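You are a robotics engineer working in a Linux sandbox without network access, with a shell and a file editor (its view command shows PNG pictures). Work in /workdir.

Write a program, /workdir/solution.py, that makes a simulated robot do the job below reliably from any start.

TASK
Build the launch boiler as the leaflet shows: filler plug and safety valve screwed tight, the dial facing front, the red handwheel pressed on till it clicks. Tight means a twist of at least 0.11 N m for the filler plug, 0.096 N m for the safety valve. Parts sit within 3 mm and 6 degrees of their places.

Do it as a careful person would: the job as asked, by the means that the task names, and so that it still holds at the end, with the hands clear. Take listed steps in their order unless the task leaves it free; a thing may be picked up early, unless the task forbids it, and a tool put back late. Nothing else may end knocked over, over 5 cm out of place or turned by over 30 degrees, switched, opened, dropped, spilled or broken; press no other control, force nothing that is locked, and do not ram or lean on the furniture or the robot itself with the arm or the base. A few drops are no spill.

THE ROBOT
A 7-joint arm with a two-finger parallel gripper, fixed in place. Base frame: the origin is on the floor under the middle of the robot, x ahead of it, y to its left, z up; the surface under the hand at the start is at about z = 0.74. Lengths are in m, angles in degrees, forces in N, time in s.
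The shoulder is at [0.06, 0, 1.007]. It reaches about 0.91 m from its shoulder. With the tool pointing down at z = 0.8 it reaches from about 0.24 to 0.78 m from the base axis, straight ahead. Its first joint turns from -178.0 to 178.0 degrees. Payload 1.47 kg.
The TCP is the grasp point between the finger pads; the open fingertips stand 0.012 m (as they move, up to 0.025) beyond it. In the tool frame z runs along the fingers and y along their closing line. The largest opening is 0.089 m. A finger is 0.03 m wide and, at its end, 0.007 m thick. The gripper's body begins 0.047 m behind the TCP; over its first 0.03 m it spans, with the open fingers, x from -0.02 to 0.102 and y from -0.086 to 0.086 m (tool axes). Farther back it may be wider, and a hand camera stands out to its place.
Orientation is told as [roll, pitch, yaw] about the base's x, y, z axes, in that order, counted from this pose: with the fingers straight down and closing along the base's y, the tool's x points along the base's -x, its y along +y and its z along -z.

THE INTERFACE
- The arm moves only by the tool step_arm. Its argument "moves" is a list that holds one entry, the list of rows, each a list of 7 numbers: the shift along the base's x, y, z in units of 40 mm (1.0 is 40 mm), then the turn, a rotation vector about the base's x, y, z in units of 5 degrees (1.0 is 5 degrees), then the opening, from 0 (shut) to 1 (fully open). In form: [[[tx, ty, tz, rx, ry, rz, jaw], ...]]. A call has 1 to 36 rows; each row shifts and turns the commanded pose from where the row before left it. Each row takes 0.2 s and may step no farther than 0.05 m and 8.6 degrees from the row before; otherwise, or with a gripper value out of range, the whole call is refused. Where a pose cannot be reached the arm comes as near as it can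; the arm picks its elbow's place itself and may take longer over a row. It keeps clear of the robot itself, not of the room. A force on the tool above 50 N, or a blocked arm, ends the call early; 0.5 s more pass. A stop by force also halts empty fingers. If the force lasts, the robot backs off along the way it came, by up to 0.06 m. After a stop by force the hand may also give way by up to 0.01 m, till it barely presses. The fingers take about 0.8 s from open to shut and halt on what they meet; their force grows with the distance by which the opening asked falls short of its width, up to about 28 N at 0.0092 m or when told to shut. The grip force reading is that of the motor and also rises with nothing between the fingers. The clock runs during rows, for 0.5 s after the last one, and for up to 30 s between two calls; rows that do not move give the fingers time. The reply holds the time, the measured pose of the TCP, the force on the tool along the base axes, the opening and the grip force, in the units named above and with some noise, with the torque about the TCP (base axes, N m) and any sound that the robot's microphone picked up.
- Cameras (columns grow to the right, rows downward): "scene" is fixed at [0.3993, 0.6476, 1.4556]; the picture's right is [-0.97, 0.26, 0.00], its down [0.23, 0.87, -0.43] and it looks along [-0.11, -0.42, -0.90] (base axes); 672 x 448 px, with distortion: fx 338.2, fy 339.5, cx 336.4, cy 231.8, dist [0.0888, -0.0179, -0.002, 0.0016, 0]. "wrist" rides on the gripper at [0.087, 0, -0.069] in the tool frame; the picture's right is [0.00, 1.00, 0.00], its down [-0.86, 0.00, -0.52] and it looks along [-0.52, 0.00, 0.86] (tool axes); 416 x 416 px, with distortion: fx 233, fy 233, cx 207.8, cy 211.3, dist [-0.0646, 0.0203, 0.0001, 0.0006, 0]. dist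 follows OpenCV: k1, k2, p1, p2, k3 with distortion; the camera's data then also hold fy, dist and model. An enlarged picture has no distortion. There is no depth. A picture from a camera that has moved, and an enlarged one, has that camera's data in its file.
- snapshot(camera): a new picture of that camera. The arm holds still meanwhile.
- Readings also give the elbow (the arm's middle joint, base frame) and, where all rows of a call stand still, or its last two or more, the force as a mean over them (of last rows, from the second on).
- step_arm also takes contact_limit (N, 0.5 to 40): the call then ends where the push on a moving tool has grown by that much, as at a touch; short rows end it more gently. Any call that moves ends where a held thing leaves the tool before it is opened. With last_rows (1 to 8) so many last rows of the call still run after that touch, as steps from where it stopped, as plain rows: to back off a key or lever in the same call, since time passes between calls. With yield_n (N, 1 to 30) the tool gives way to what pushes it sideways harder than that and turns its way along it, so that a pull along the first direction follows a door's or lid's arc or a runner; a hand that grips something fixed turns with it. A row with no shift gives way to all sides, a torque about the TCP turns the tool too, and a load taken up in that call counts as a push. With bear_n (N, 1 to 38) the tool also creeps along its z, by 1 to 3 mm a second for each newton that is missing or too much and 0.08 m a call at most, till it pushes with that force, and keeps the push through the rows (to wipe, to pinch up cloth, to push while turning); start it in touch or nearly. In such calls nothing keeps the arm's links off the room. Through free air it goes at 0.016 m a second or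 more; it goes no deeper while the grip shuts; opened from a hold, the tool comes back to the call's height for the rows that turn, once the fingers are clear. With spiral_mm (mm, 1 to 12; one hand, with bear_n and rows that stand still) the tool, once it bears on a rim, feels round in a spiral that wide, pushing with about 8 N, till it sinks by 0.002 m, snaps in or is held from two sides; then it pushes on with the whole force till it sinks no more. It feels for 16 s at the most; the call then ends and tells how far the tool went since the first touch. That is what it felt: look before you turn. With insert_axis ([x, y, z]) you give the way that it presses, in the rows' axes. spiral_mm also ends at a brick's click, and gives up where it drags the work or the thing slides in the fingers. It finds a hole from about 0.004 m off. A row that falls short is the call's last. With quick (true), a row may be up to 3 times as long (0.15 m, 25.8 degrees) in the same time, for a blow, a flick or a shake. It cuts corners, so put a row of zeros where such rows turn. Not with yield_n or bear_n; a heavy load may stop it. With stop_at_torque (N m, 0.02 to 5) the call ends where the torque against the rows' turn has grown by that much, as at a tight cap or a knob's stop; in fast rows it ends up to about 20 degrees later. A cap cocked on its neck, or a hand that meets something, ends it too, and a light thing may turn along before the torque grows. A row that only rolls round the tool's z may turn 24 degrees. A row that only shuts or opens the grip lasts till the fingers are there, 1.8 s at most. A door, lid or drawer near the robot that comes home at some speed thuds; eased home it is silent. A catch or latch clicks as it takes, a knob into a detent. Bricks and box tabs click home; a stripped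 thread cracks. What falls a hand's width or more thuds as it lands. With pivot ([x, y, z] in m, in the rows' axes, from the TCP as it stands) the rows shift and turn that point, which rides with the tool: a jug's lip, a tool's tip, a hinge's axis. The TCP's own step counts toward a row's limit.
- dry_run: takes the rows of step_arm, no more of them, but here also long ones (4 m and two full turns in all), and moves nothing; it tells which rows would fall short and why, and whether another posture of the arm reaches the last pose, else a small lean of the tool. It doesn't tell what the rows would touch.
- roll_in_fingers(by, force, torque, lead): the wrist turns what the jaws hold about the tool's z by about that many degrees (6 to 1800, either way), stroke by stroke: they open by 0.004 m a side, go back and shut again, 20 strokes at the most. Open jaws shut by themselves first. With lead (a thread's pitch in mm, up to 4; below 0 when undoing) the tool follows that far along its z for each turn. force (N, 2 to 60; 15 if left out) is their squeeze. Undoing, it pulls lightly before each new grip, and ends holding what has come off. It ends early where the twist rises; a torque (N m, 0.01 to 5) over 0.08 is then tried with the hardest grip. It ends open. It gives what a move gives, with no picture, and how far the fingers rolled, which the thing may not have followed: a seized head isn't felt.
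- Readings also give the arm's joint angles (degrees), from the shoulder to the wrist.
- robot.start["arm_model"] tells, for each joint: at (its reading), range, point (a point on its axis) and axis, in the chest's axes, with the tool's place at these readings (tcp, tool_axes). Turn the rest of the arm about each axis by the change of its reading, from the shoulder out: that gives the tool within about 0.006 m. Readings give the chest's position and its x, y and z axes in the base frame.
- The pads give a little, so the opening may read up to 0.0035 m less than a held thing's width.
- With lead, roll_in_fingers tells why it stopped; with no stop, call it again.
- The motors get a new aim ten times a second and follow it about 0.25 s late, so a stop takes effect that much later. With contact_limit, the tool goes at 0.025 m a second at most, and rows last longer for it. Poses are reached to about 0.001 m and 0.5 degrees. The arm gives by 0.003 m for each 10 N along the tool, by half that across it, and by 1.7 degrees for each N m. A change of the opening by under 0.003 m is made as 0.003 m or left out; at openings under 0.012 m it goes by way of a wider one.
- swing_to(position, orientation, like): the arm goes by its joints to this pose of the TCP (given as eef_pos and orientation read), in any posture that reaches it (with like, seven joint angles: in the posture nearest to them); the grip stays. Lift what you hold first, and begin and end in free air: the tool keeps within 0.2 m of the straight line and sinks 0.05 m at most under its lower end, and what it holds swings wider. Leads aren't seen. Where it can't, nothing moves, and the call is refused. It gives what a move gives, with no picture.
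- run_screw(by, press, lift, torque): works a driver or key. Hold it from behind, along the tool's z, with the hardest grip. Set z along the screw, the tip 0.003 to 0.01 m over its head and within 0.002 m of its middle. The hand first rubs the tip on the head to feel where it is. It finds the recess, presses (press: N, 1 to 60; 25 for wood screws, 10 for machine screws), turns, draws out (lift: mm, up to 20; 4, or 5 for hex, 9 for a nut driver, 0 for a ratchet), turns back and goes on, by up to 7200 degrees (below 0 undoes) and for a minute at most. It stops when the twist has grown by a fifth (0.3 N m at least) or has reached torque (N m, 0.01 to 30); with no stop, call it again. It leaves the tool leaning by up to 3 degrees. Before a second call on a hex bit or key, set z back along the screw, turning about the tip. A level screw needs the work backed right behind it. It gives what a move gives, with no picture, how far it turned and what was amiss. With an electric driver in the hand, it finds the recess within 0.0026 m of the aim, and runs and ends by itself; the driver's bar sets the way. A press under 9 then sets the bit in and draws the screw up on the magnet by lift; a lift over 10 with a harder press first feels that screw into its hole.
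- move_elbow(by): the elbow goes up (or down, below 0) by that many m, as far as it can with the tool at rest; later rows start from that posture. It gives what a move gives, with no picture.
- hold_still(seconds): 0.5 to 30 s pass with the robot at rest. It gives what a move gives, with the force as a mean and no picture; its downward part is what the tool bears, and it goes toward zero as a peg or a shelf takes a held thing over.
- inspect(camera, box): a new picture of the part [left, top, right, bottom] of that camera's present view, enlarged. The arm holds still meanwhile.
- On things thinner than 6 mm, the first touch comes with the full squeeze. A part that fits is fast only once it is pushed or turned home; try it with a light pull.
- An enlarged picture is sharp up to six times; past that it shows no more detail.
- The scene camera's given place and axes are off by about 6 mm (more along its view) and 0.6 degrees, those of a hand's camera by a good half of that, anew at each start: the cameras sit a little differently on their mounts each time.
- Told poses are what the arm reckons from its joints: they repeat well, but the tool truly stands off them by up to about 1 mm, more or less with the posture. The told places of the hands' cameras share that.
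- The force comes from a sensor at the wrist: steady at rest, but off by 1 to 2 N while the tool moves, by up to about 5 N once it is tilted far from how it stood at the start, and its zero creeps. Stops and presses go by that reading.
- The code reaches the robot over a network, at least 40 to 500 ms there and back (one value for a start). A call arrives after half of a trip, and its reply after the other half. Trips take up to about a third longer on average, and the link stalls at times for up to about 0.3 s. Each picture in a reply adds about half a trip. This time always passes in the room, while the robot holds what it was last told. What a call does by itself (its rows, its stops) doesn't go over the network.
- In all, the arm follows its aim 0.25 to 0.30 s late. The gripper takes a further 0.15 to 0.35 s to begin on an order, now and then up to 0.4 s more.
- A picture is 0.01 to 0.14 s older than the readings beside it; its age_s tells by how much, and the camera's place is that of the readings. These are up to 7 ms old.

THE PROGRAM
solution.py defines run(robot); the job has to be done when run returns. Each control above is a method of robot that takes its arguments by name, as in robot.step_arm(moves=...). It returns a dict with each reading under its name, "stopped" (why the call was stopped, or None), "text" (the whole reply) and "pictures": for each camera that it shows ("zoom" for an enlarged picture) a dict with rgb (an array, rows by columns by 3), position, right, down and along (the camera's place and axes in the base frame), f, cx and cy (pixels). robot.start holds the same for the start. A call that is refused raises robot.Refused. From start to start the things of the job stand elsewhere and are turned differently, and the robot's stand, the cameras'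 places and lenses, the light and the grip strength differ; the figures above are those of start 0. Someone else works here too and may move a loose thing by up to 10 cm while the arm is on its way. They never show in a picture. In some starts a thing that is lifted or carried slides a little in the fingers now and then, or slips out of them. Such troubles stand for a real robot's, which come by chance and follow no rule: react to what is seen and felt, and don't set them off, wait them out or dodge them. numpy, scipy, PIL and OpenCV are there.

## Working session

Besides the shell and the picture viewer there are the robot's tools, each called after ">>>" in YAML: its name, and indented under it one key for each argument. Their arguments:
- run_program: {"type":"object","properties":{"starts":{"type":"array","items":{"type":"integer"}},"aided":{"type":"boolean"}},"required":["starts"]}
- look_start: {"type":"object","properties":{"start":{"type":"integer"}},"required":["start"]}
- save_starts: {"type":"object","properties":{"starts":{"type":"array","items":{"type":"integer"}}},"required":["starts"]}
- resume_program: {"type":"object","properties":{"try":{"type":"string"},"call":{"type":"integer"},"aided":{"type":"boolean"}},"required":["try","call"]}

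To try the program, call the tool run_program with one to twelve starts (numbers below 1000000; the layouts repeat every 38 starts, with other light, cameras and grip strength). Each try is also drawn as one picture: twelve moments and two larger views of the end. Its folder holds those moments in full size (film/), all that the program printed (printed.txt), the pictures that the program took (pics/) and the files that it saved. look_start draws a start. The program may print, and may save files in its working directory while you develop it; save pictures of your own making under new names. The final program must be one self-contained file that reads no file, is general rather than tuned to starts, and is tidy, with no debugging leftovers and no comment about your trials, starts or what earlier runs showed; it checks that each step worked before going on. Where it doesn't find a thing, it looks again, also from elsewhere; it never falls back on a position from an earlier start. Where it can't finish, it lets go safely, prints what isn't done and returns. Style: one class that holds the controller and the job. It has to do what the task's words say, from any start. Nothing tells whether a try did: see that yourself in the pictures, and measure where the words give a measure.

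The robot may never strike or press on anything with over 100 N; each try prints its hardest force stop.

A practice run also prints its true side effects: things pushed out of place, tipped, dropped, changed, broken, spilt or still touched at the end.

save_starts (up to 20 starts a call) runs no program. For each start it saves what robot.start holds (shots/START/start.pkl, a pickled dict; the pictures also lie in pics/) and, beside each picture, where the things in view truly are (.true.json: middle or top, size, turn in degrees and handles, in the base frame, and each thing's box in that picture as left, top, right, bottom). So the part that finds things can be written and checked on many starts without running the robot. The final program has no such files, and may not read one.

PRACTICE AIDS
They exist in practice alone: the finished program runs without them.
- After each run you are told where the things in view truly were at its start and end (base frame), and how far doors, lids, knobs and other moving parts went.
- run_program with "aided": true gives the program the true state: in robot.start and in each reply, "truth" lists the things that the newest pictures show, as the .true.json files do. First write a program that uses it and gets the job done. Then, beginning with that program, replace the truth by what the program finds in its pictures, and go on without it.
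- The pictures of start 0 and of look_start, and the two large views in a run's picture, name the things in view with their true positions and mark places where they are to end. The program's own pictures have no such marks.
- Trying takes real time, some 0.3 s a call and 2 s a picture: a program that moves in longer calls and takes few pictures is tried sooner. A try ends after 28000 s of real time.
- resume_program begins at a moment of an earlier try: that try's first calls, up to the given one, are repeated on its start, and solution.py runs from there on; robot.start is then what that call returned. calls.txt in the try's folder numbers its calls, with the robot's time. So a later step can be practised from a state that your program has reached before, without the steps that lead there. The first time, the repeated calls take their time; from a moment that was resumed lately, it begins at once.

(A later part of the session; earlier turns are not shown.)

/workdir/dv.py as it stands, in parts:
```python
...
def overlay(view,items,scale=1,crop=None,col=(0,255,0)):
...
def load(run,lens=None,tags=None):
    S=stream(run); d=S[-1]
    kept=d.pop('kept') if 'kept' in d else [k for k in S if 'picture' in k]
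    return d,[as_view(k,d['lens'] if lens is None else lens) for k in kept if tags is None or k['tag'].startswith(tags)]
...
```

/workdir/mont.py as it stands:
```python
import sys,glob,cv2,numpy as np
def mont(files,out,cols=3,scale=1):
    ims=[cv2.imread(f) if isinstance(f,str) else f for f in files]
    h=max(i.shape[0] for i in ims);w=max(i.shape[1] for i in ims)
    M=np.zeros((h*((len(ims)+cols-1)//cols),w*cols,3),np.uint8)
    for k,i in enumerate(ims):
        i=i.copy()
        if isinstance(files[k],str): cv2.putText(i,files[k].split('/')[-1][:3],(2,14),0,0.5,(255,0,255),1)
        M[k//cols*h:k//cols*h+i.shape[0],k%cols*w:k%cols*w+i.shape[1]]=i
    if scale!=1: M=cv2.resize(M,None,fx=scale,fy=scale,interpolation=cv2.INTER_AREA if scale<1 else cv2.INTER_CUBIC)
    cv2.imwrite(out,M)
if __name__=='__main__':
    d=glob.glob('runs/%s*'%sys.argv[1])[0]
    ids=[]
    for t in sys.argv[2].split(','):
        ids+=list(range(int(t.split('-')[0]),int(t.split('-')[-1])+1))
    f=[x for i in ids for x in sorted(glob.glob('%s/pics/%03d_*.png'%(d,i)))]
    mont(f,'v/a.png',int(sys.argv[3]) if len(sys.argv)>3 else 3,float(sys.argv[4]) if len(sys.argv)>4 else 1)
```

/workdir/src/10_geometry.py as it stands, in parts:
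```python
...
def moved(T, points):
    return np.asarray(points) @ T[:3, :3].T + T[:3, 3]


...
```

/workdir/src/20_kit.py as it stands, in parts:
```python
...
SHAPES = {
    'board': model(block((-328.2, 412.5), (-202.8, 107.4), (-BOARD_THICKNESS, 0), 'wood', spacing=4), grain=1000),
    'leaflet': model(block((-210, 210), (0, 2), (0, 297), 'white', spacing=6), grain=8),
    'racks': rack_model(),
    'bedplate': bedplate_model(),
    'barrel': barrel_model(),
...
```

```bash
cd /workdir && cat dv.py | head -120; ls runs/018_start33 | head -20; cat runs/018_start33/printed.txt | head -40 | cut -c1-200
```

```text
import glob,pickle,json,sys,time
for _f in sorted(glob.glob('/workdir/src/[1-4]*.py')): exec(compile(open(_f).read(),_f,'exec'))
from mont import mont
np.set_printoptions(precision=2,suppress=True,linewidth=170)
def overlay(view,items,scale=1,crop=None,col=(0,255,0)):
    im=view.rgb[...,::-1].clip(0,255).astype(np.uint8); o=np.zeros(2)
    if crop is not None:
        c=project(view,crop[0]); h=crop[1]*view.f/np.linalg.norm(crop[0]-view.T[:3,3]); scale=crop[2]/(2*h); o=c-h
        im=cv2.warpAffine(im,np.array([[scale,0,-o[0]*scale],[0,scale,-o[1]*scale]]),(crop[2],crop[2]),flags=cv2.INTER_CUBIC)
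    else: im=cv2.warpAffine(im,np.array([[scale,0,0],[0,scale,0.]]),(int(im.shape[1]*scale),int(im.shape[0]*scale)),flags=cv2.INTER_CUBIC)
    for shape,T in items:
        p,t=edges_in_view(shape,T,view)
        for u in (project(view,moved(T,p))-o)*scale: cv2.circle(im,(int(u[0]*8),int(u[1]*8)),7,col,-1,cv2.LINE_AA,3)
    return im
def ortho(view,T,xr,yr,res,grid=5):
    "picture of plane z=0 of frame T with a mm grid"
    xs=np.arange(xr[0],xr[1],1/res); ys=np.arange(yr[1],yr[0],-1/res)
    P=np.stack([*np.meshgrid(xs,ys),np.zeros((len(ys),len(xs)))],-1)
    u=project(view,moved(T,P)).astype(np.float32)
    im=cv2.remap(view.rgb,u[...,0],u[...,1],cv2.INTER_CUBIC)[...,::-1].clip(0,255).astype(np.uint8).copy()
    for x in range(int(np.ceil(xr[0]/grid))*grid,int(xr[1]),grid):
        c=int(round((x-xr[0])*res))
        if x%(2*grid)==0: cv2.putText(im,str(x),(c-8,10),0,0.33,(255,255,0),1)
        for y in range(int(np.ceil(yr[0]/grid))*grid,int(yr[1]),grid):
            r=int(round((yr[1]-y)*res)); im[max(r-1,0):r+1,max(c-1,0):c+1]=(255,255,0) if (x%(2*grid)==0 and y%(2*grid)==0) else (255,0,255)
            if y%(2*grid)==0 and c<grid*res+1: cv2.putText(im,str(y),(0,r+3),0,0.33,(255,255,0),1)
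    return im
def show(T): return np.r_[T[:3,3],Rotation.from_matrix(T[:3,:3]).as_euler('xyz',degrees=True)]
def all_edges(shape,eye):
    global hidden
    h=hidden; hidden=lambda s,e,p,slack=0: np.zeros(len(p),bool)
    try: r=visible_edges(shape,eye,10**6)
    finally: hidden=h
    return r
def fitdims(build,par,inst,reaches=(2,1.5,1,0.7,0.5,0.4,0.4),sig=1.5):
    "inst: [T,views,give]"
    keys=list(par); x0=np.array([par[k] for k in keys],float); x=x0.copy(); n=len(keys)
    mk=lambda x: build(SimpleNamespace(**dict(zip(keys,x))))
    for reach in reaches:
        sh=mk(x); per=[mk(x+0.003*np.eye(n)[i]) for i in range(n)]
        H=np.zeros((n+6*len(inst),)*2); g=np.zeros(len(H)); H[:n,:n]=np.eye(n)/sig**2; g[:n]=(x0-x)/sig**2
        for k,it in enumerate(inst):
            it[0]=fit(sh,it[0],it[1],(reach,),it[2]); T=it[0]
            cols=np.r_[0:n,n+6*k:n+6*k+6]; H[cols[n:],cols[n:]]+=1/np.r_[it[2][:3],np.radians(it[2][3:])]**2
            for v in it[1]:
                eye=moved(inverse(T),v.T[:3,3]); p,t=all_edges(sh,eye)
                ok=~hidden(sh,eye,p)&in_sight(v,moved(T,p))&(np.linalg.norm(np.cross(t,unit(p-eye)),axis=1)>0.25)
                if ok.sum()<6: continue
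                m=match_edges(v,T,p[ok],t[ok],reach); J=np.zeros((ok.sum(),n))
                for i in range(n):
                    q=all_edges(per[i],eye)[0]; e=0.003
                    if len(q)!=len(p): q=all_edges(mk(x-0.003*np.eye(n)[i]),eye)[0]; e=-0.003
                    if len(q)==len(p): J[:,i]=((q-p)[ok]/e*m.by_thing[:,:3]).sum(1)
                J=np.c_[J,m.by_thing]; w=robust(m,reach)/(0.4+m.pixel_size)**2
                H[np.ix_(cols,cols)]+=(J.T*w)@J; g[cols]+=(J.T*w)@m.gaps
        d=np.linalg.solve(H,g); x+=d[:n]
        for k,it in enumerate(inst): it[0]=nudged(it[0],d[n+6*k:n+6*k+6])
    sd=np.sqrt(np.diag(np.linalg.inv(H)))[:n]
    print(' '.join('%s=%.1f%s'%(k,v,'?' if s>0.4 else '') for k,v,s in zip(keys,x,sd)),'| sup',[round(float(edge_support(mk(x),it[0],it[1])[0]),2) for it in inst])
    return mk(x)
def multistart(shape,c,views,tilt,n=24,give=(8,8,8,20,20,20)):
    best=[]
    for a in np.arange(n)*360/n:
        T=pose(c)@turn(Z,a)@turn(Y,tilt)@pose(-shape.middle)
        T=fit(shape,T,views,(5,4,3,2,1.2,0.7),give); best.append((edge_support(shape,T,views)[0],a,T))
    return max(best,key=lambda b:b[0])[2]
def stream(run):
    f=open(glob.glob('/workdir/runs/%s/log.pkl'%run)[0],'rb'); out=[]
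    while 1:
        try: out.append(pickle.load(f))
        except EOFError: return out
def as_view(k,lens=None):
    p=dict(k['picture'])
    if p['rgb'].ndim<3: p['rgb']=cv2.imdecode(p['rgb'],1)
    v=make_view(p,k['lens'] if lens is None else lens); v.rgb=p['rgb'].clip(0,255).astype(np.uint8); v.tool=k['tool']; v.width=k['width']; v.tag=k['tag']; v.k=k
    v.blockers=[(hand_model(round(v.width,1)),v.tool)]; return v
def load(run,lens=None,tags=None):
    S=stream(run); d=S[-1]
    kept=d.pop('kept') if 'kept' in d else [k for k in S if 'picture' in k]
    return d,[as_view(k,d['lens'] if lens is None else lens) for k in kept if tags is None or k['tag'].startswith(tags)]
KIND={'ceramic wick':'wick','spirit burner':'burner','brass steam dome':'dome','pressure dial':'dial','black funnel':'funnel','copper funnel top':'funnel top','oil separator':'separator','black separator top':'separator top','filler plug':'plug','black boiler saddle':'saddle','pierced side shield':'shield','copper boiler barrel':'barrel','copper exhaust bend':'bend'}
def truth(s):
    from tab import T
    return [(KIND[x['name']],np.array(x['centre'])*1000,x['tilt'],x['yaw']) for x in T[s%38]]
def survey(s,steady=True):
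    d,vs=load('*_start%d'%s if s not in (0,2,3,4,5,7,10,17,20,27,32,35) else '013_start%d'%s,tags='sweep'); B=d['things']['board']; wide=vs[1::2]; vs=vs[::2]
    wood=wood_tone(vs,B)
    for v in vs+wide: v.paints=paint_maps(v,wood)
    if steady:
        for v in vs: fit_lens([[SHAPES['board'],B,[v],(1e-3,)*6],[SHAPES['bedplate'],d['things']['bedplate'],[v],(1e-3,)*6]],[v],d['lens'],(4,2.5,1.5,1),(0.7,0.15))
    return d,B,vs,wide
calls.txt
film
film.png
log.pkl
pics
printed.txt
solution.py
lens [0.6 3.5 0.1] [ 0.23 -0.05 -0.13] [514.6 467.1 764.5] [0.69 0.81 0.68]
[72 73s p25] found burner (-171.7 -172.8 1.4 | 1.2 145.4 50.4) s0.69 i0.70 o0.01
[72 73s p25] found funnel (244.3 84.3 1.2 | 0.4 -127.7 51.6) s0.75 i0.83 o0.01
[72 73s p25] found separator top (197.3 -153.9 0.0 | 0.6 -81.8 43.5) s0.66 i0.81 o0.08
[72 73s p25] found wheel (405.5 -27.9 11.1 | 177.6 8.0 44.9) s0.64 i0.95 o0.06
[72 73s p25] found funnel top (75.2 98.5 0.4 | 0.2 29.8 42.7) s0.71 i0.89 o0.00
[72 73s p25] found separator (-262.4 -1.3 0.1 | 0.5 -69.7 29.7) s0.58 i0.88 o0.02
[72 73s p25] found dome (378.0 -167.1 0.6 | 1.7 146.9 52.0) s0.62 i0.87 o0.04
[72 73s p25] found plug (238.4 -22.7 1.8 | 2.8 -169.5 45.0) s0.86 i0.88 o0.06
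[72 73s p25] found dial (299.9 -23.1 -0.1 | 0.6 28.4 0.0) s0.55 i0.80 o0.16
[72 73s p25] found valve (263.1 -120.3 5.8 | 84.8 92.6 15.1) s0.50 i0.76 o0.05
[72 73s p25] found wick (-128.6 -68.5 1.0 | 1.9 -48.4 45.0) s0.66 i0.71 o0.02
[72 73s p25] found wick (-155.3 -43.6 0.9 | 1.3 -70.4 45.1) s0.63 i0.70 o0.03
[78 117s p28] located burner (-172.3 -172.0 -0.2 | 0.4 151.6 50.3) s0.89 i0.92 o0.03 moved 1.8
[78 117s p28] plan burner final cost 0.8 pitch 0 w30 open 43/43 tip [ 0.   0.  12.5] lean 0 0
[81 122s p29] hover (-171.8 -171.8 -0.2 | 0.3 -167.4 50.3) s0.87 last 0.85
[87 132s p29] grip w30.0 of 30.0 28.1 [0.  0.1 0.4] [0.1 0.1]
[91 140s p30] in hand s0.80 (0.0 -0.1 0.0 | -0.0 -0.1 -0.1) slid s0.83 (0.3 -0.0 -0.4 | -0.1 0.2 -0.1) i0.95 o0.04 
[92 140s p31] assembly [-0.1 -0.3  0. ] yaw -0.03 bedplate [ 0. -0.  0.] s0.69 n555
[105 159s p31] lower -0.3,-0.2,18.3:0.0,0.0,0.0 0.1,-0.2,15.2:-0.1,-0.2,0.1 0.0,-0.0,12.1:0.1,-0.1,0.1 0.2,-0.2,9.2:0.3,-0.2,0.2 0.0,-0.2,7.1:0.4,-0.2,0.0 -0.4,0.7,5.0:0.1,-0.2,0.1 0.3,0.3,4.1:2.1,-0.
[105 159s p31] seated (1.2 -0.3 0.1 | 0.0 -0.3 -0.1) [-1.3 -1.5  4.1]
[110 166s p32] sits (0.1 0.2 0.2 | -0.5 0.2 -0.1) s0.86 n406
[110 166s p32] == done burner cpu 32
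[116 186s p35] located wick 1 (-128.5 -68.8 17.0 | 178.9 -169.2 -135.0) s0.87 i0.72 o0.01 moved 0.3
[116 186s p35] plan wick 1 final cost 2.4 pitch 0 w12 open 25/25 tip [0. 0. 8.] lean 1 0
[119 202s p36] hover (-128.6 -68.8 17.1 | 179.5 163.9 -135.0) s0.89 last 0.97
[125 213s p36] grip w12.2 of 12.0 27.6 [0.  0.  0.1] [-0.4  0.2]
[129 219s p37] in hand s0.49 (-0.0 0.4 0.0 | -0.1 0.0 -0.0) slid s0.94 (-0.2 0.1 -1.8 | 0.0 0.1 -0.0) i0.04 o0.00 SLID
[130 219s p38] assembly [-0.   0.1  0.8] yaw 0.01 bedplate [ 0. -0.  0.] s0.59 n729 burner [-0.4  0.2  0. ] s0.71 n642
[132 222s p39] in hand s0.89 (0.0 0.1 0.0 | -0.0 0.1 -0.0) slid s0.87 (0.0 0.1 -0.0 | -0.0 0.9 -0.0) i0.04 o0.00 
[133 222s p40] assembly [ 0.   0.1 -0.2] yaw -0.00 bedplate [-0. -0. -0.] s0.60 n729 burner [0. 0. 0.] s0.71 n620
[144 238s p40] lower 0.5,-0.1,18.2:0.0,0.0,0.0 -0.2,0.2,14.9:0.1,0.1,0.0 -0.2,0.1,11.5:0.0,0.1,0.0 0.9,-0.0,9.0:-0.1,0.3,0.1 -0.0,-0.1,6.8:-0.2,0.0,0.1 0.1,-0.0,4.7:-0.3,0.3,-0.1 0.1,0.1,2.7:-0.2,0.2,
[144 238s p40] seated (-0.4 -0.3 0.8 | 0.3 0.4 -0.4) [ 0.1 -0.2  3.1]
[149 244s p41] sits (-0.0 -0.0 0.1 | 0.1 -0.1 0.0) s0.89 n52
[149 244s p41] == done wick 1 cpu 41
[155 262s p44] located wick 2 (-155.7 -43.6 17.1 | 178.7 -154.8 -135.1) s0.88 i0.67 o0.01 moved 0.6
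[155 262s p44] plan wick 2 final cost 2.4 pitch 0 w12 open 25/25 tip [0. 0. 8.] lean 1 0
[158 283s p44] travel off 2.6055181057149395 [ 82.  45. -31.  84.  27.  59.  44.]
[160 285s p45] hover (-155.5 -43.9 17.2 | 179.3 -146.2 -135.1) s0.90 last 0.96
[165 293s p45] grip w12.2 of 12.0 28.2 [-0.5  0.  -0.1] [-0.3 -0. ]
```

```bash
cd /workdir && cat mont.py; cat > t16.py <<'E'
from dv import *
d,vs=load('018_start33',tags='valve')
ims=[]
for v in vs:
    k=v.k
    if k['n'] in (108,109,110,112,113,114,122,123,125,126,127,128):
        T=k['things']['valve']
        if k['held']: T=k['tool']@k['held'][1]
        if T is None: continue
        c=moved(T,SHAPES['valve'].middle)
        im=overlay(v,[(SHAPES['valve'],T)],crop=(c,35,380))
        cv2.putText(im,str(k['n']),(5,20),0,0.6,(255,255,255),2)
        ims.append(im)
cv2.imwrite('v/a.png',np.vstack([np.hstack(ims[i:i+4]) for i in range(0,len(ims)-3,4)]))
E
python t16.py
```

```text
import sys,glob,cv2,numpy as np
def mont(files,out,cols=3,scale=1):
    ims=[cv2.imread(f) if isinstance(f,str) else f for f in files]
    h=max(i.shape[0] for i in ims);w=max(i.shape[1] for i in ims)
    M=np.zeros((h*((len(ims)+cols-1)//cols),w*cols,3),np.uint8)
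    for k,i in enumerate(ims):
        i=i.copy()
        if isinstance(files[k],str): cv2.putText(i,files[k].split('/')[-1][:3],(2,14),0,0.5,(255,0,255),1)
        M[k//cols*h:k//cols*h+i.shape[0],k%cols*w:k%cols*w+i.shape[1]]=i
    if scale!=1: M=cv2.resize(M,None,fx=scale,fy=scale,interpolation=cv2.INTER_AREA if scale<1 else cv2.INTER_CUBIC)
    cv2.imwrite(out,M)
if __name__=='__main__':
    d=glob.glob('runs/%s*'%sys.argv[1])[0]
    ids=[]
    for t in sys.argv[2].split(','):
        ids+=list(range(int(t.split('-')[0]),int(t.split('-')[-1])+1))
    f=[x for i in ids for x in sorted(glob.glob('%s/pics/%03d_*.png'%(d,i)))]
    mont(f,'v/a.png',int(sys.argv[3]) if len(sys.argv)>3 else 3,float(sys.argv[4]) if len(sys.argv)>4 else 1)
```

View /workdir/v/a.png

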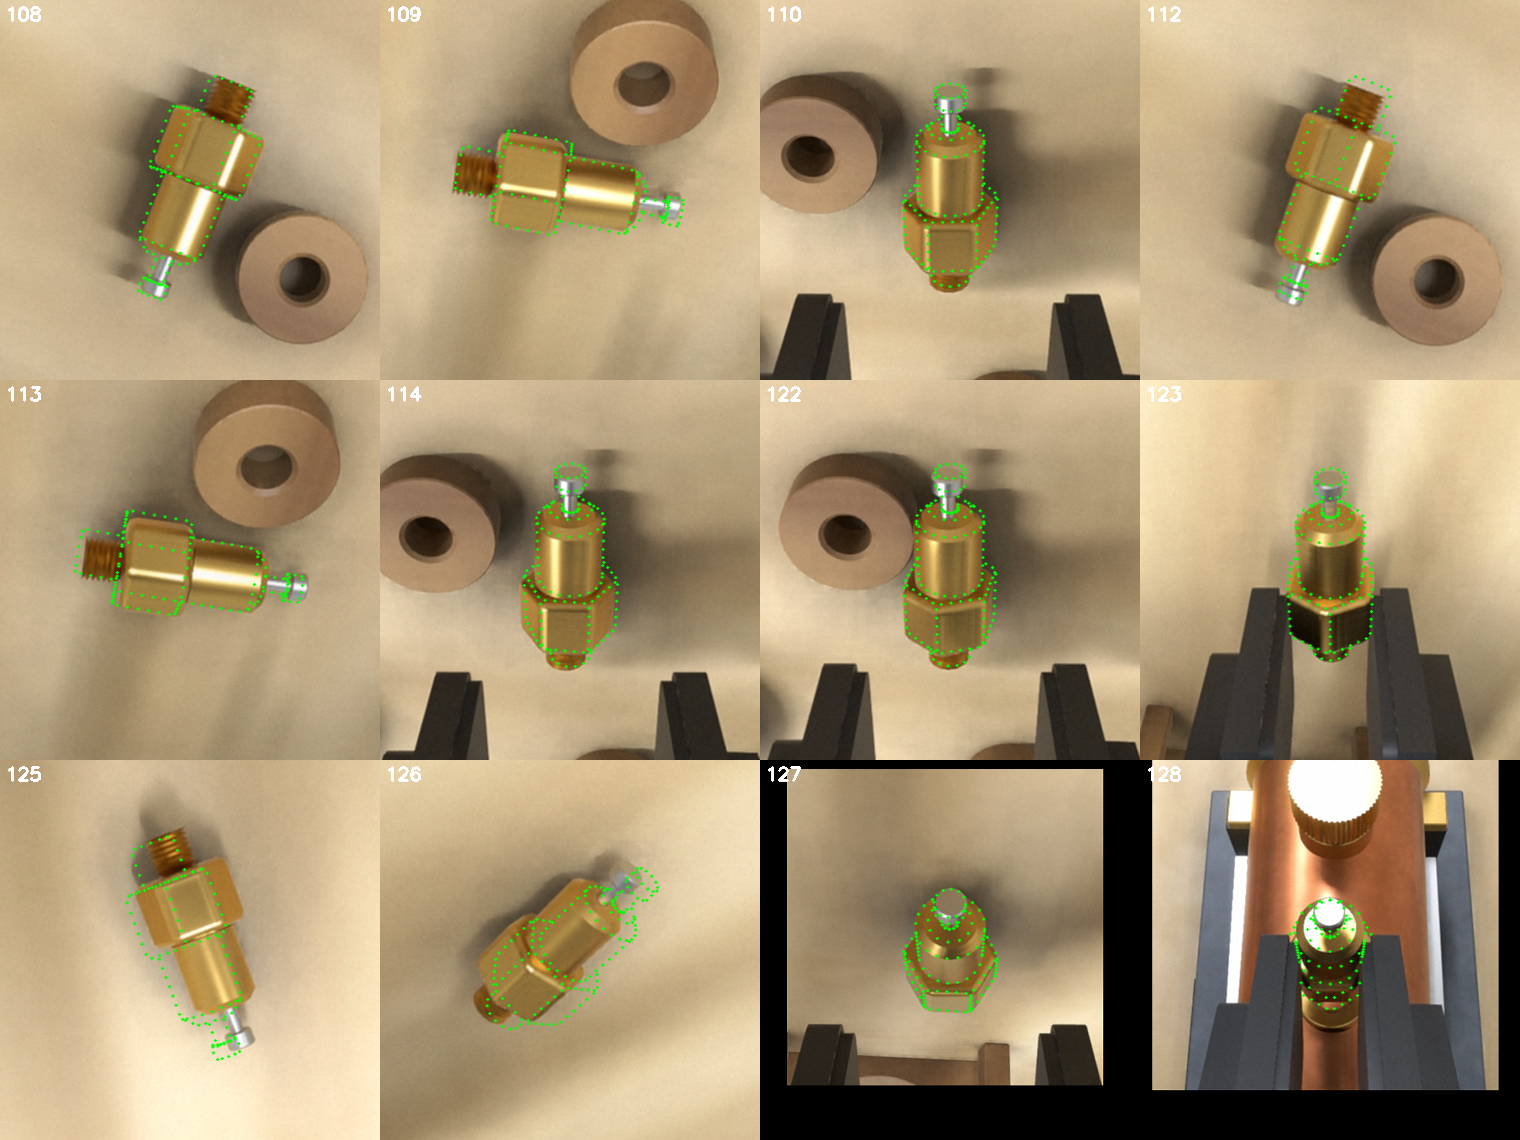

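```bash
cd /workdir && cat > t16.py <<'E'
from dv import *
d,vs=load('018_start33',tags='valve')
ims=[]
for v in vs:
    k=v.k
    if k['n'] in (128,130,134,135,136,139):
        T=k['things']['valve']
        if k['held']: T=k['tool']@k['held'][1]
        if T is None: continue
        c=moved(T,SHAPES['valve'].middle)
        im=overlay(v,[(SHAPES['valve'],T)] if k['n']==130 else [],crop=(c,30 if k['n']<133 else 45,500))
        cv2.putText(im,str(k['n']),(5,20),0,0.6,(255,255,255),2)
        ims.append(im)
cv2.imwrite('v/a.png',np.vstack([np.hstack(ims[i:i+3]) for i in range(0,len(ims)-2,3)]))
E
python t16.py; grep -n -A12 -i "valve" runs/018_start33/calls.txt | head -5; sed -n '522,531p' runs/018_start33/calls.txt | cut -c1-400
```

```text
522 1053.0 s step_arm
523 1053.1 s inspect
524 1055.4 s step_arm
525 1056.4 s step_arm
526 1058.1 s step_arm
527 1060.1 s step_arm
528 1061.4 s step_arm
529 1064.0 s step_arm
530 1066.5 s step_arm
531 1068.0 s step_arm
```

View /workdir/v/a.png

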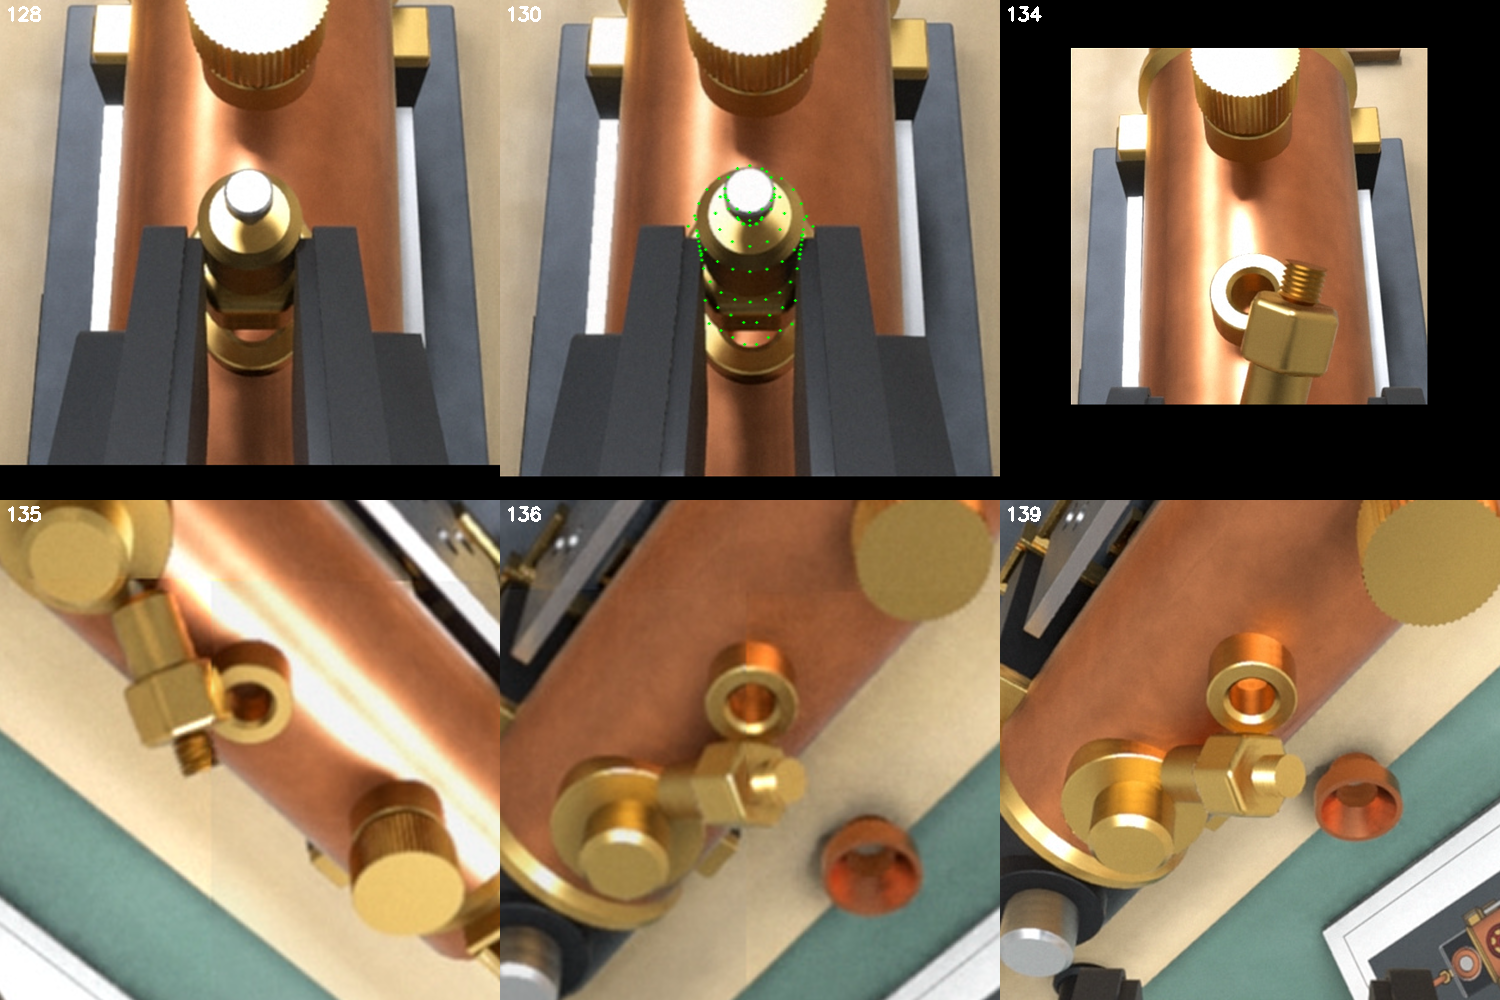

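```bash
cd /workdir && grep -h -o 'grip w[0-9.]* of [0-9.]*' runs/018_*/printed.txt | awk '{d=substr($2,2)-$4; a[$4]=a[$4]" "sprintf("%.1f",d)} END{for(k in a) print k":"a[k]}'; for s in 4 2; do echo == $s; awk '/done saddle 2/{f=1} /done shield 2/{f=0} f' runs/018_start$s/printed.txt | grep -v 'travel off' | cut -c1-420 | head -42; done
```

```text
72.0: 0.0 0.1 -0.2 0.0 0.0
6.0: 0.1 0.0 -0.1 0.1 -0.1 0.0
15.2: 0.8 0.9 -1.6 0.8 0.8 -15.2 -15.2 -15.2 1.1 -3.4 -6.1 -3.7 -4.4 -4.4 0.9
31.6: 0.1 0.1 -0.1 -0.3 0.4 0.4
54.0: 0.1 0.1 -0.1 0.0 0.0 0.0 0.0 0.1
22.4: 0.3 0.3 0.5 0.3 0.5 0.5 0.4
4.0: 0.0 0.0 -0.1 -0.1 -0.2 -0.2 0.0 0.0 0.0 0.0 0.0 0.2 0.2 0.1 0.1 -0.1 -0.1
16.0: -0.3 0.0 -0.4 0.1 -0.5 0.0 0.1 0.1
30.0: 0.1 0.1 -0.4 -0.1 -0.1 -0.1 -0.4 0.1 -0.3 -0.3 -0.3 0.0 0.0 0.0 0.0 0.1 0.1 0.1 0.0 0.0 -0.1 -0.1 -0.3 -0.8
36.0: -0.5 -0.1 0.0 -0.1 0.0 0.1
12.0: 0.0 0.0 0.0 0.0 0.0 0.0 0.0 -0.1 -0.1 -0.1 -0.1 0.0 0.0 0.0 0.0 -0.5 -0.5 0.1 0.1 0.2 0.2 0.2 0.0 -0.5 0.0 0.0 0.0 0.0
12.2: -0.2 -0.2 -0.3 -0.2 -0.1 -0.2
22.0: -0.4 -0.4 -0.3 0.1 -0.4 -0.3 0.1 0.1 0.1 -0.4
== 4
[307 535s p69] == done saddle 2 cpu 62
[315 556s p72] located shield 1 (-243.4 -51.5 0.8 | 0.2 -97.0 -0.1) s0.80 i0.60 o0.60 moved 0.8
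[315 556s p72] plan shield 1 final cost 0.7 pitch 0 w4 open 17/17 tip [ 0.  0. 25.] lean 0 0
[319 563s p73] hover (-243.3 -51.3 0.7 | 0.0 -136.3 -0.1) s0.85 last 0.95
[325 573s p73] grip w4.1 of 4.0 25.5 [-0.5  0.  -0.2] [-0.2 -0.1]
[329 582s p74] in hand s0.71 (0.0 0.4 -0.0 | -0.6 -0.1 0.2) slid s0.95 (0.1 1.0 3.4 | -0.6 2.7 -0.6) i0.60 o0.60 SLID
[330 582s p75] assembly [-0.3  0.4  0.1] yaw -0.03 bedplate [-0.  0.  0.] s0.76 n422
[332 584s p76] in hand s0.89 (0.0 0.0 0.0 | -0.0 -0.0 -0.0) slid s0.97 (-0.0 -0.0 1.6 | -0.2 10.6 -0.2) i0.60 o0.60 
[333 584s p77] assembly [-0.1  0.3  0. ] yaw -0.02 bedplate [-0.  0.  0.] s0.76 n408
[349 605s p77] lower 0.0,-0.3,20.6:0.0,0.0,0.0 0.1,0.0,17.2:0.4,-0.1,0.1 -0.9,-0.1,15.0:0.1,-0.2,0.0 0.1,0.2,11.5:0.1,-0.2,0.0 0.2,0.5,9.2:0.3,-0.2,0.2 0.0,-0.6,7.8:0.3,0.0,0.1 0.1,-0.5,5.7:0.2,0.0,0.1 0.8,0.0,3.4:1.6,1.1,0.5 0.8,0.1,2.9:-0.6,-0.2,3.8 0.9,0.1,2.9:-0.6,-0.3,3.6 0.8,0.2,2.9:0.0,-0.2,4.7 0.8,0.2,2.9:0.0,-0.3,4.8 0.8,0.2,2.9:0.0,-0.3,4.8
[349 605s p77] STUCK (0.4 0.7 2.9 | 0.3 -0.1 0.1) [ 0.  -0.3  4.8]
[353 610s p78] in hand s0.89 (0.0 0.0 0.0 | 0.0 -0.1 -0.0) slid s0.95 (0.0 -0.1 1.1 | -0.3 11.5 -0.2) i0.60 o0.60 
[354 610s p79] assembly [-0.1 -0.  -0. ] yaw -0.02 bedplate [-0. -0. -0.] s0.76 n410
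[371 633s p79] lower -0.1,0.2,20.4:0.0,0.0,0.0 -0.2,0.1,17.8:0.0,-0.3,0.1 -0.3,0.4,14.6:-0.2,0.1,0.3 0.2,-0.8,11.3:0.0,0.0,0.4 0.0,0.3,9.3:0.1,0.0,0.3 0.1,0.2,8.1:-0.2,-0.2,0.2 0.1,-0.4,5.7:-0.1,0.2,0.3 0.8,0.2,3.8:2.1,1.1,0.1 0.4,0.7,2.6:-0.9,1.5,3.1 0.4,1.2,2.0:-0.8,1.3,4.0 0.4,1.2,1.9:-0.7,1.2,3.9 0.4,1.5,1.7:-1.2,0.6,4.6 0.3,1.5,1.7:-1.1,0.7,4.5 0.3,1.6,1.6:0.2,0.9,4.2
[371 633s p79] seated (-0.9 1.3 1.6 | 0.3 0.1 0.3) [0.2 0.9 4.2]
[376 639s p80] sits (-0.0 0.0 0.1 | -0.4 -0.2 -0.1) s0.95 n126
[376 639s p80] == done shield 1 cpu 65
[382 659s p83] located shield 2 (-243.4 -104.9 0.5 | 1.3 84.7 0.0) s0.86 i0.60 o0.60 moved 1.4
[382 659s p83] plan shield 2 final cost 0.7 pitch 0 w4 open 17/17 tip [ 0.  0. 25.] lean 1 0
[385 664s p84] hover (-243.3 -103.4 0.5 | 0.2 93.7 -0.1) s0.86 last 0.97
[390 672s p84] grip w4.1 of 4.0 25.7 [-0.2  0.2  0.1] [ 0.1 -0. ]
[394 680s p85] in hand s0.71 (0.0 0.5 -0.0 | -0.6 -0.0 0.2) slid s0.91 (0.1 1.0 3.4 | -0.6 2.4 -0.7) i0.60 o0.60 SLID
[395 680s p86] assembly [0.3 0.1 0.3] yaw -0.00 bedplate [0. 0. 0.] s0.75 n288
[397 684s p87] in hand s0.80 (-0.0 -0.0 -0.0 | 0.2 0.0 0.0) slid s0.92 (0.0 -0.0 1.9 | 0.0 7.7 -0.1) i0.60 o0.60 SLID
[398 684s p88] assembly [ 0.1 -0.   0. ] yaw 0.00 bedplate [ 0.  0. -0.] s0.73 n293
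[398 684s p88] travel: no clear way 7.700196548571049 [ 50.  28. -10. 102.   3.  51. -94.] 0
[402 692s p89] in hand s0.93 (-0.0 0.0 0.0 | 0.1 -0.0 0.0) slid s0.94 (0.0 0.1 2.0 | -0.1 6.4 -0.2) i0.60 o0.60 
[403 692s p90] assembly [ 0.   0.1 -0.3] yaw 0.01 bedplate [-0.  0. -0.] s0.69 n311
[418 712s p90] lower 0.1,0.2,20.3:0.0,0.0,0.0 -0.0,0.2,17.7:0.0,0.1,0.2 -0.1,-0.4,14.1:-0.7,1.0,0.4 0.0,-0.7,12.9:-0.1,0.5,-0.1 0.5,0.2,9.0:0.4,0.4,0.0 -0.3,0.6,6.9:0.6,0.8,0.1 0.1,0.7,5.7:0.4,0.3,0.1 0.1,0.6,3.3:0.1,0.1,0.0 0.2,0.8,2.2:0.1,-0.3,2.4 0.3,1.0,2.1:-0.1,-0.7,4.3 0.3,1.0,2.1:-0.3,-0.8,4.5 -0.1,0.8,2.1:0.9,0.4,4.0 0.2,1.1,2.0:-0.4,-0.9,5.8
[418 712s p90] STUCK (-0.7 0.9 2.0 | -0.3 0.4 0.2) [-0.4 -0.9  5.8]
[422 717s p91] in hand s0.85 (0.0 0.0 0.0 | -0.0 -0.0 -0.0) slid s0.86 (0.1 -0.3 0.9 | 1.3 5.5 -0.2) i0.60 o0.60 
[423 717s p92] assembly [ 0.1 -0.3  0. ] yaw -0.01 bedplate [ 0. -0. -0.] s0.78 n289
[438 738s p92] lower 0.1,0.0,20.2:0.0,0.0,0.0 0.0,0.4,17.1:-0.2,0.0,-0.1 0.0,-0.5,14.1:-0.4,0.4,0.4 -0.4,-0.3,11.0:-0.1,-0.1,0.1 0.0,0.3,8.5:-0.1,-0.2,0.1 0.1,0.2,7.4:0.4,0.0,0.2 0.2,0.5,5.1:0.3,-0.3,0.0 0.1,0.5,2.8:0.3,-0.6,0.1 0.1,0.3,1.9:-0.1,0.7,2.3 0.1,0.3,1.8:-0.8,-0.5,4.4 0.2,0.3,1.8:-0.5,-0.3,4.5 0.1,0.3,1.8:-0.5,-0.2,4.5 0.1,0.4,1.8:-0.4,-0.2,4.2
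[438 738s p92] seated (-0.2 0.4 1.8 | -0.2 0.6 -0.5) [-0.4 -0.2  4.2]
[443 744s p93] sits (0.0 -0.1 0.1 | 0.5 0.1 -0.9) s0.79 n120
== 2
[268 445s p60] == done saddle 2 cpu 53
[274 466s p63] located shield 1 (-242.9 -51.0 0.1 | 0.3 66.7 0.0) s0.69 i0.60 o0.60 moved 0.7
[274 466s p63] plan shield 1 final cost 0.7 pitch 0 w4 open 17/17 tip [ 0.  0. 25.] lean 0 0
[277 472s p64] hover (-242.9 -50.9 0.2 | 0.3 68.4 0.0) s0.74 last 0.99
[286 485s p64] grip w3.9 of 4.0 25.7 [1.1 0.7 0.4] [0.1 0.1]
[290 494s p65] in hand s0.96 (0.0 0.1 0.0 | 0.0 -0.0 -0.0) slid s0.97 (-0.1 0.0 -0.2 | 0.0 -0.8 0.0) i0.60 o0.60 
[291 494s p66] assembly [-0.5 -0.   0.2] yaw -0.01 bedplate [-0. -0.  0.] s0.78 n451
[305 513s p66] lower -0.3,0.2,20.4:0.0,0.0,0.0 -0.4,0.4,17.9:0.2,0.2,-0.3 0.1,-0.2,14.3:0.1,0.3,-0.3 0.2,0.1,11.5:0.1,0.2,0.0 0.1,0.0,9.2:-0.2,0.4,-0.2 -0.5,0.4,7.7:0.3,1.1,0.9 -0.0,0.4,7.3:0.9,2.2,2.9 0.5,0.5,6.8:0.3,1.3,3.2 0.2,0.9,3.2:0.8,1.9,-0.9 0.3,1.0,2.3:0.2,0.7,0.2 0.3,1.0,0.3:0.0,0.4,0.4 0.3,1.2,0.2:0.2,-1.0,3.2
[305 513s p66] seated (-0.6 1.0 0.2 | 0.4 0.3 -0.3) [ 0.2 -1.   3.2]
[310 519s p67] sits (-0.0 0.0 0.2 | -0.4 -0.3 -0.0) s1.00 n315
[310 519s p67] == done shield 1 cpu 55
[316 539s p70] located shield 2 (-243.2 -103.1 0.4 | 0.2 62.3 0.1) s0.87 i0.60 o0.60 moved 0.4
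[316 539s p70] plan shield 2 final cost 0.7 pitch 0 w4 open 17/17 tip [ 0.  0. 25.] lean 0 0
[319 544s p71] hover (-243.2 -103.0 0.4 | 0.2 79.9 0.0) s0.88 last 0.96
[326 555s p71] grip w3.9 of 4.0 25.4 [1.3 0.8 0.6] [0.3 0.1]
[330 565s p72] in hand s0.89 (-0.0 0.1 -0.0 | 0.2 0.0 -0.1) slid s0.98 (-0.0 0.0 0.0 | 0.2 1.8 -0.1) i0.60 o0.60 SLID
[331 565s p73] assembly [0.  0.5 0.1] yaw 0.01 bedplate [-0.  0.  0.] s0.73 n324
[346 585s p73] lower -0.6,-0.5,20.8:0.0,0.0,0.0 0.5,-0.7,17.6:0.0,-0.1,0.2 -0.1,0.6,15.2:0.1,0.4,0.1 -0.1,-0.4,11.6:-0.1,0.2,0.1 -0.1,-0.2,9.3:0.0,0.3,0.2 0.2,0.4,8.2:0.1,0.9,0.1 0.2,0.4,7.2:-0.6,0.3,2.6 0.4,0.4,7.0:-1.2,0.0,4.4 0.2,0.3,7.0:0.5,1.2,3.7 0.4,0.4,6.9:-1.2,-0.4,5.6 0.2,0.3,6.8:-0.1,0.5,5.2
[346 585s p73] STUCK (-0.1 0.4 6.8 | -0.0 -0.8 0.2) [-0.1  0.5  5.2]
[350 589s p74] in hand s0.95 (0.0 -0.0 0.0 | 0.1 -0.1 0.0) slid s0.94 (-0.0 0.0 0.4 | 0.1 -0.1 0.0) i0.60 o0.60 
[351 589s p75] assembly [ 0.1 -0.1  0.2] yaw -0.01 bedplate [0. 0. 0.] s0.71 n294
[366 609s p75] lower -0.3,-0.5,20.4:0.0,0.0,0.0 -0.1,0.7,17.8:0.0,-0.1,0.1 0.5,-0.5,14.2:-0.1,0.1,0.1 -0.1,-0.2,11.2:-0.2,0.1,0.0 -0.1,-0.3,9.8:-0.2,0.0,0.0 0.2,-0.1,7.8:0.4,0.7,0.5 0.0,0.1,7.0:-0.8,0.2,3.1 0.1,0.2,6.9:-1.2,-0.3,4.5 0.1,0.3,6.9:-1.1,-0.2,4.4 0.2,0.4,6.8:-1.6,-1.0,5.9 0.1,0.2,6.9:0.3,0.3,3.9
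[366 609s p75] STUCK (-0.1 0.2 6.9 | 0.0 -0.6 0.1) [0.3 0.3 3.9]
[370 614s p76] in hand s0.95 (0.0 0.0 0.0 | -0.1 -0.1 0.0) slid s0.95 (-0.0 0.0 0.7 | -0.1 0.3 0.0) i0.60 o0.60 
[371 614s p77] assembly [-0.  0.  0.] yaw 0.00 bedplate [-0. -0.  0.] s0.74 n303
[383 630s p77] lower 0.1,-0.0,20.4:0.0,0.0,0.0 -0.1,0.3,16.7:0.2,0.1,0.3 0.1,-0.0,14.4:0.1,0.0,0.1 0.1,-0.3,11.3:0.2,-0.4,-0.4 -0.9,0.1,9.3:0.1,0.2,-0.1 0.1,0.4,7.5:-0.3,0.7,1.4 0.3,0.6,7.3:-0.7,0.2,4.1 0.3,0.6,7.3:-0.8,0.1,4.2 0.3,0.7,7.2:-1.0,-0.1,4.6 0.3,0.7,7.2:-0.8,-0.2,4.4
[384 642s p77] stopped: stopped in row 3: it sank and bears again, or is held from two sides; the commanded pose is now the measured one [ 0.3 -0.5  1.3]
[384 642s p77] spiral 3.753194686924985
[388 647s p77] lower -1.8,3.7,3.8:0.4,-0.2,1.4 -1.7,3.8,3.8:-0.7,-1.9,4.4 -1.7,3.8,3.8:-0.5,-1.7,4.2 -1.7,3.8,3.8:-0.6,-1.6,4.4 -1.8,3.8,3.7:-0.5,-0.8,5.1
[388 647s p77] STUCK (-4.0 1.4 3.7 | -0.9 -1.0 0.9) [-0.5 -0.8  5.1]
[393 653s p78] sits (-0.0 0.0 -0.0 | -0.1 -0.3 0.1) s0.94 n126
```

```bash
cd /workdir && cat > t16.py <<'E'
from dv import *
d,vs=load('018_start4')
ims=[]
for v in vs:
    k=v.k
    tr=k['truth']
    if tr and 69<k['n']<125:
        print(k['n'],k['tag'],[(np.array(x['centre'])*1000).round().tolist()+[x.get('tilt')] for x in tr if 'shield' in x['name']])
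    if k['n'] in (74,76,80,85,89,93):
        n=k['tag']
        T=k['things'][n]
        if k['held']: T=k['tool']@k['held'][1]
        if T is None: continue
        c=moved(T,SHAPES['shield'].middle)
        im=overlay(v,[(SHAPES['shield'],T)],crop=(c,75,500))
        cv2.putText(im,str(k['n']),(5,20),0,0.6,(255,255,255),2)
        ims.append(im)
cv2.imwrite('v/a.png',np.vstack([np.hstack(ims[i:i+3]) for i in range(0,len(ims)-2,3)]))
E
python t16.py | awk '{k=$0; sub(/^[0-9]+ /,"",k); if(k!=p) print; p=k}'
```

```text
70 shield 1 [[269.0, 495.0, 777.0, 0], [306.0, 532.0, 777.0, 0]]
74 shield 1 [[269.0, 495.0, 777.0, 0], [535.0, 419.0, 809.0, 0]]
76 shield 1 [[269.0, 495.0, 777.0, 0], [534.0, 418.0, 813.0, 2]]
78 shield 1 [[269.0, 495.0, 777.0, 0], [535.0, 418.0, 813.0, 2]]
80 shield 1 [[269.0, 495.0, 777.0, 0], [535.0, 418.0, 789.0, 0]]
81 shield 2 [[269.0, 495.0, 777.0, 0], [535.0, 418.0, 789.0, 0]]
85 shield 2 [[490.0, 374.0, 810.0, 0], [535.0, 418.0, 789.0, 0]]
87 shield 2 [[490.0, 373.0, 813.0, 2], [535.0, 418.0, 789.0, 0]]
88 shield 2 [[490.0, 373.0, 814.0, 2], [535.0, 418.0, 789.0, 0]]
89 shield 2 [[492.0, 371.0, 815.0, 10], [535.0, 418.0, 789.0, 0]]
91 shield 2 [[492.0, 371.0, 816.0, 10], [535.0, 418.0, 789.0, 0]]
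93 shield 2 [[493.0, 371.0, 794.0, 6], [535.0, 418.0, 789.0, 0]]
94 barrel [[493.0, 371.0, 794.0, 6], [535.0, 418.0, 789.0, 0]]
101 plug [[493.0, 371.0, 794.0, 6], [535.0, 418.0, 789.0, 0]]
110 valve [[493.0, 371.0, 794.0, 6], [535.0, 418.0, 789.0, 0]]
```

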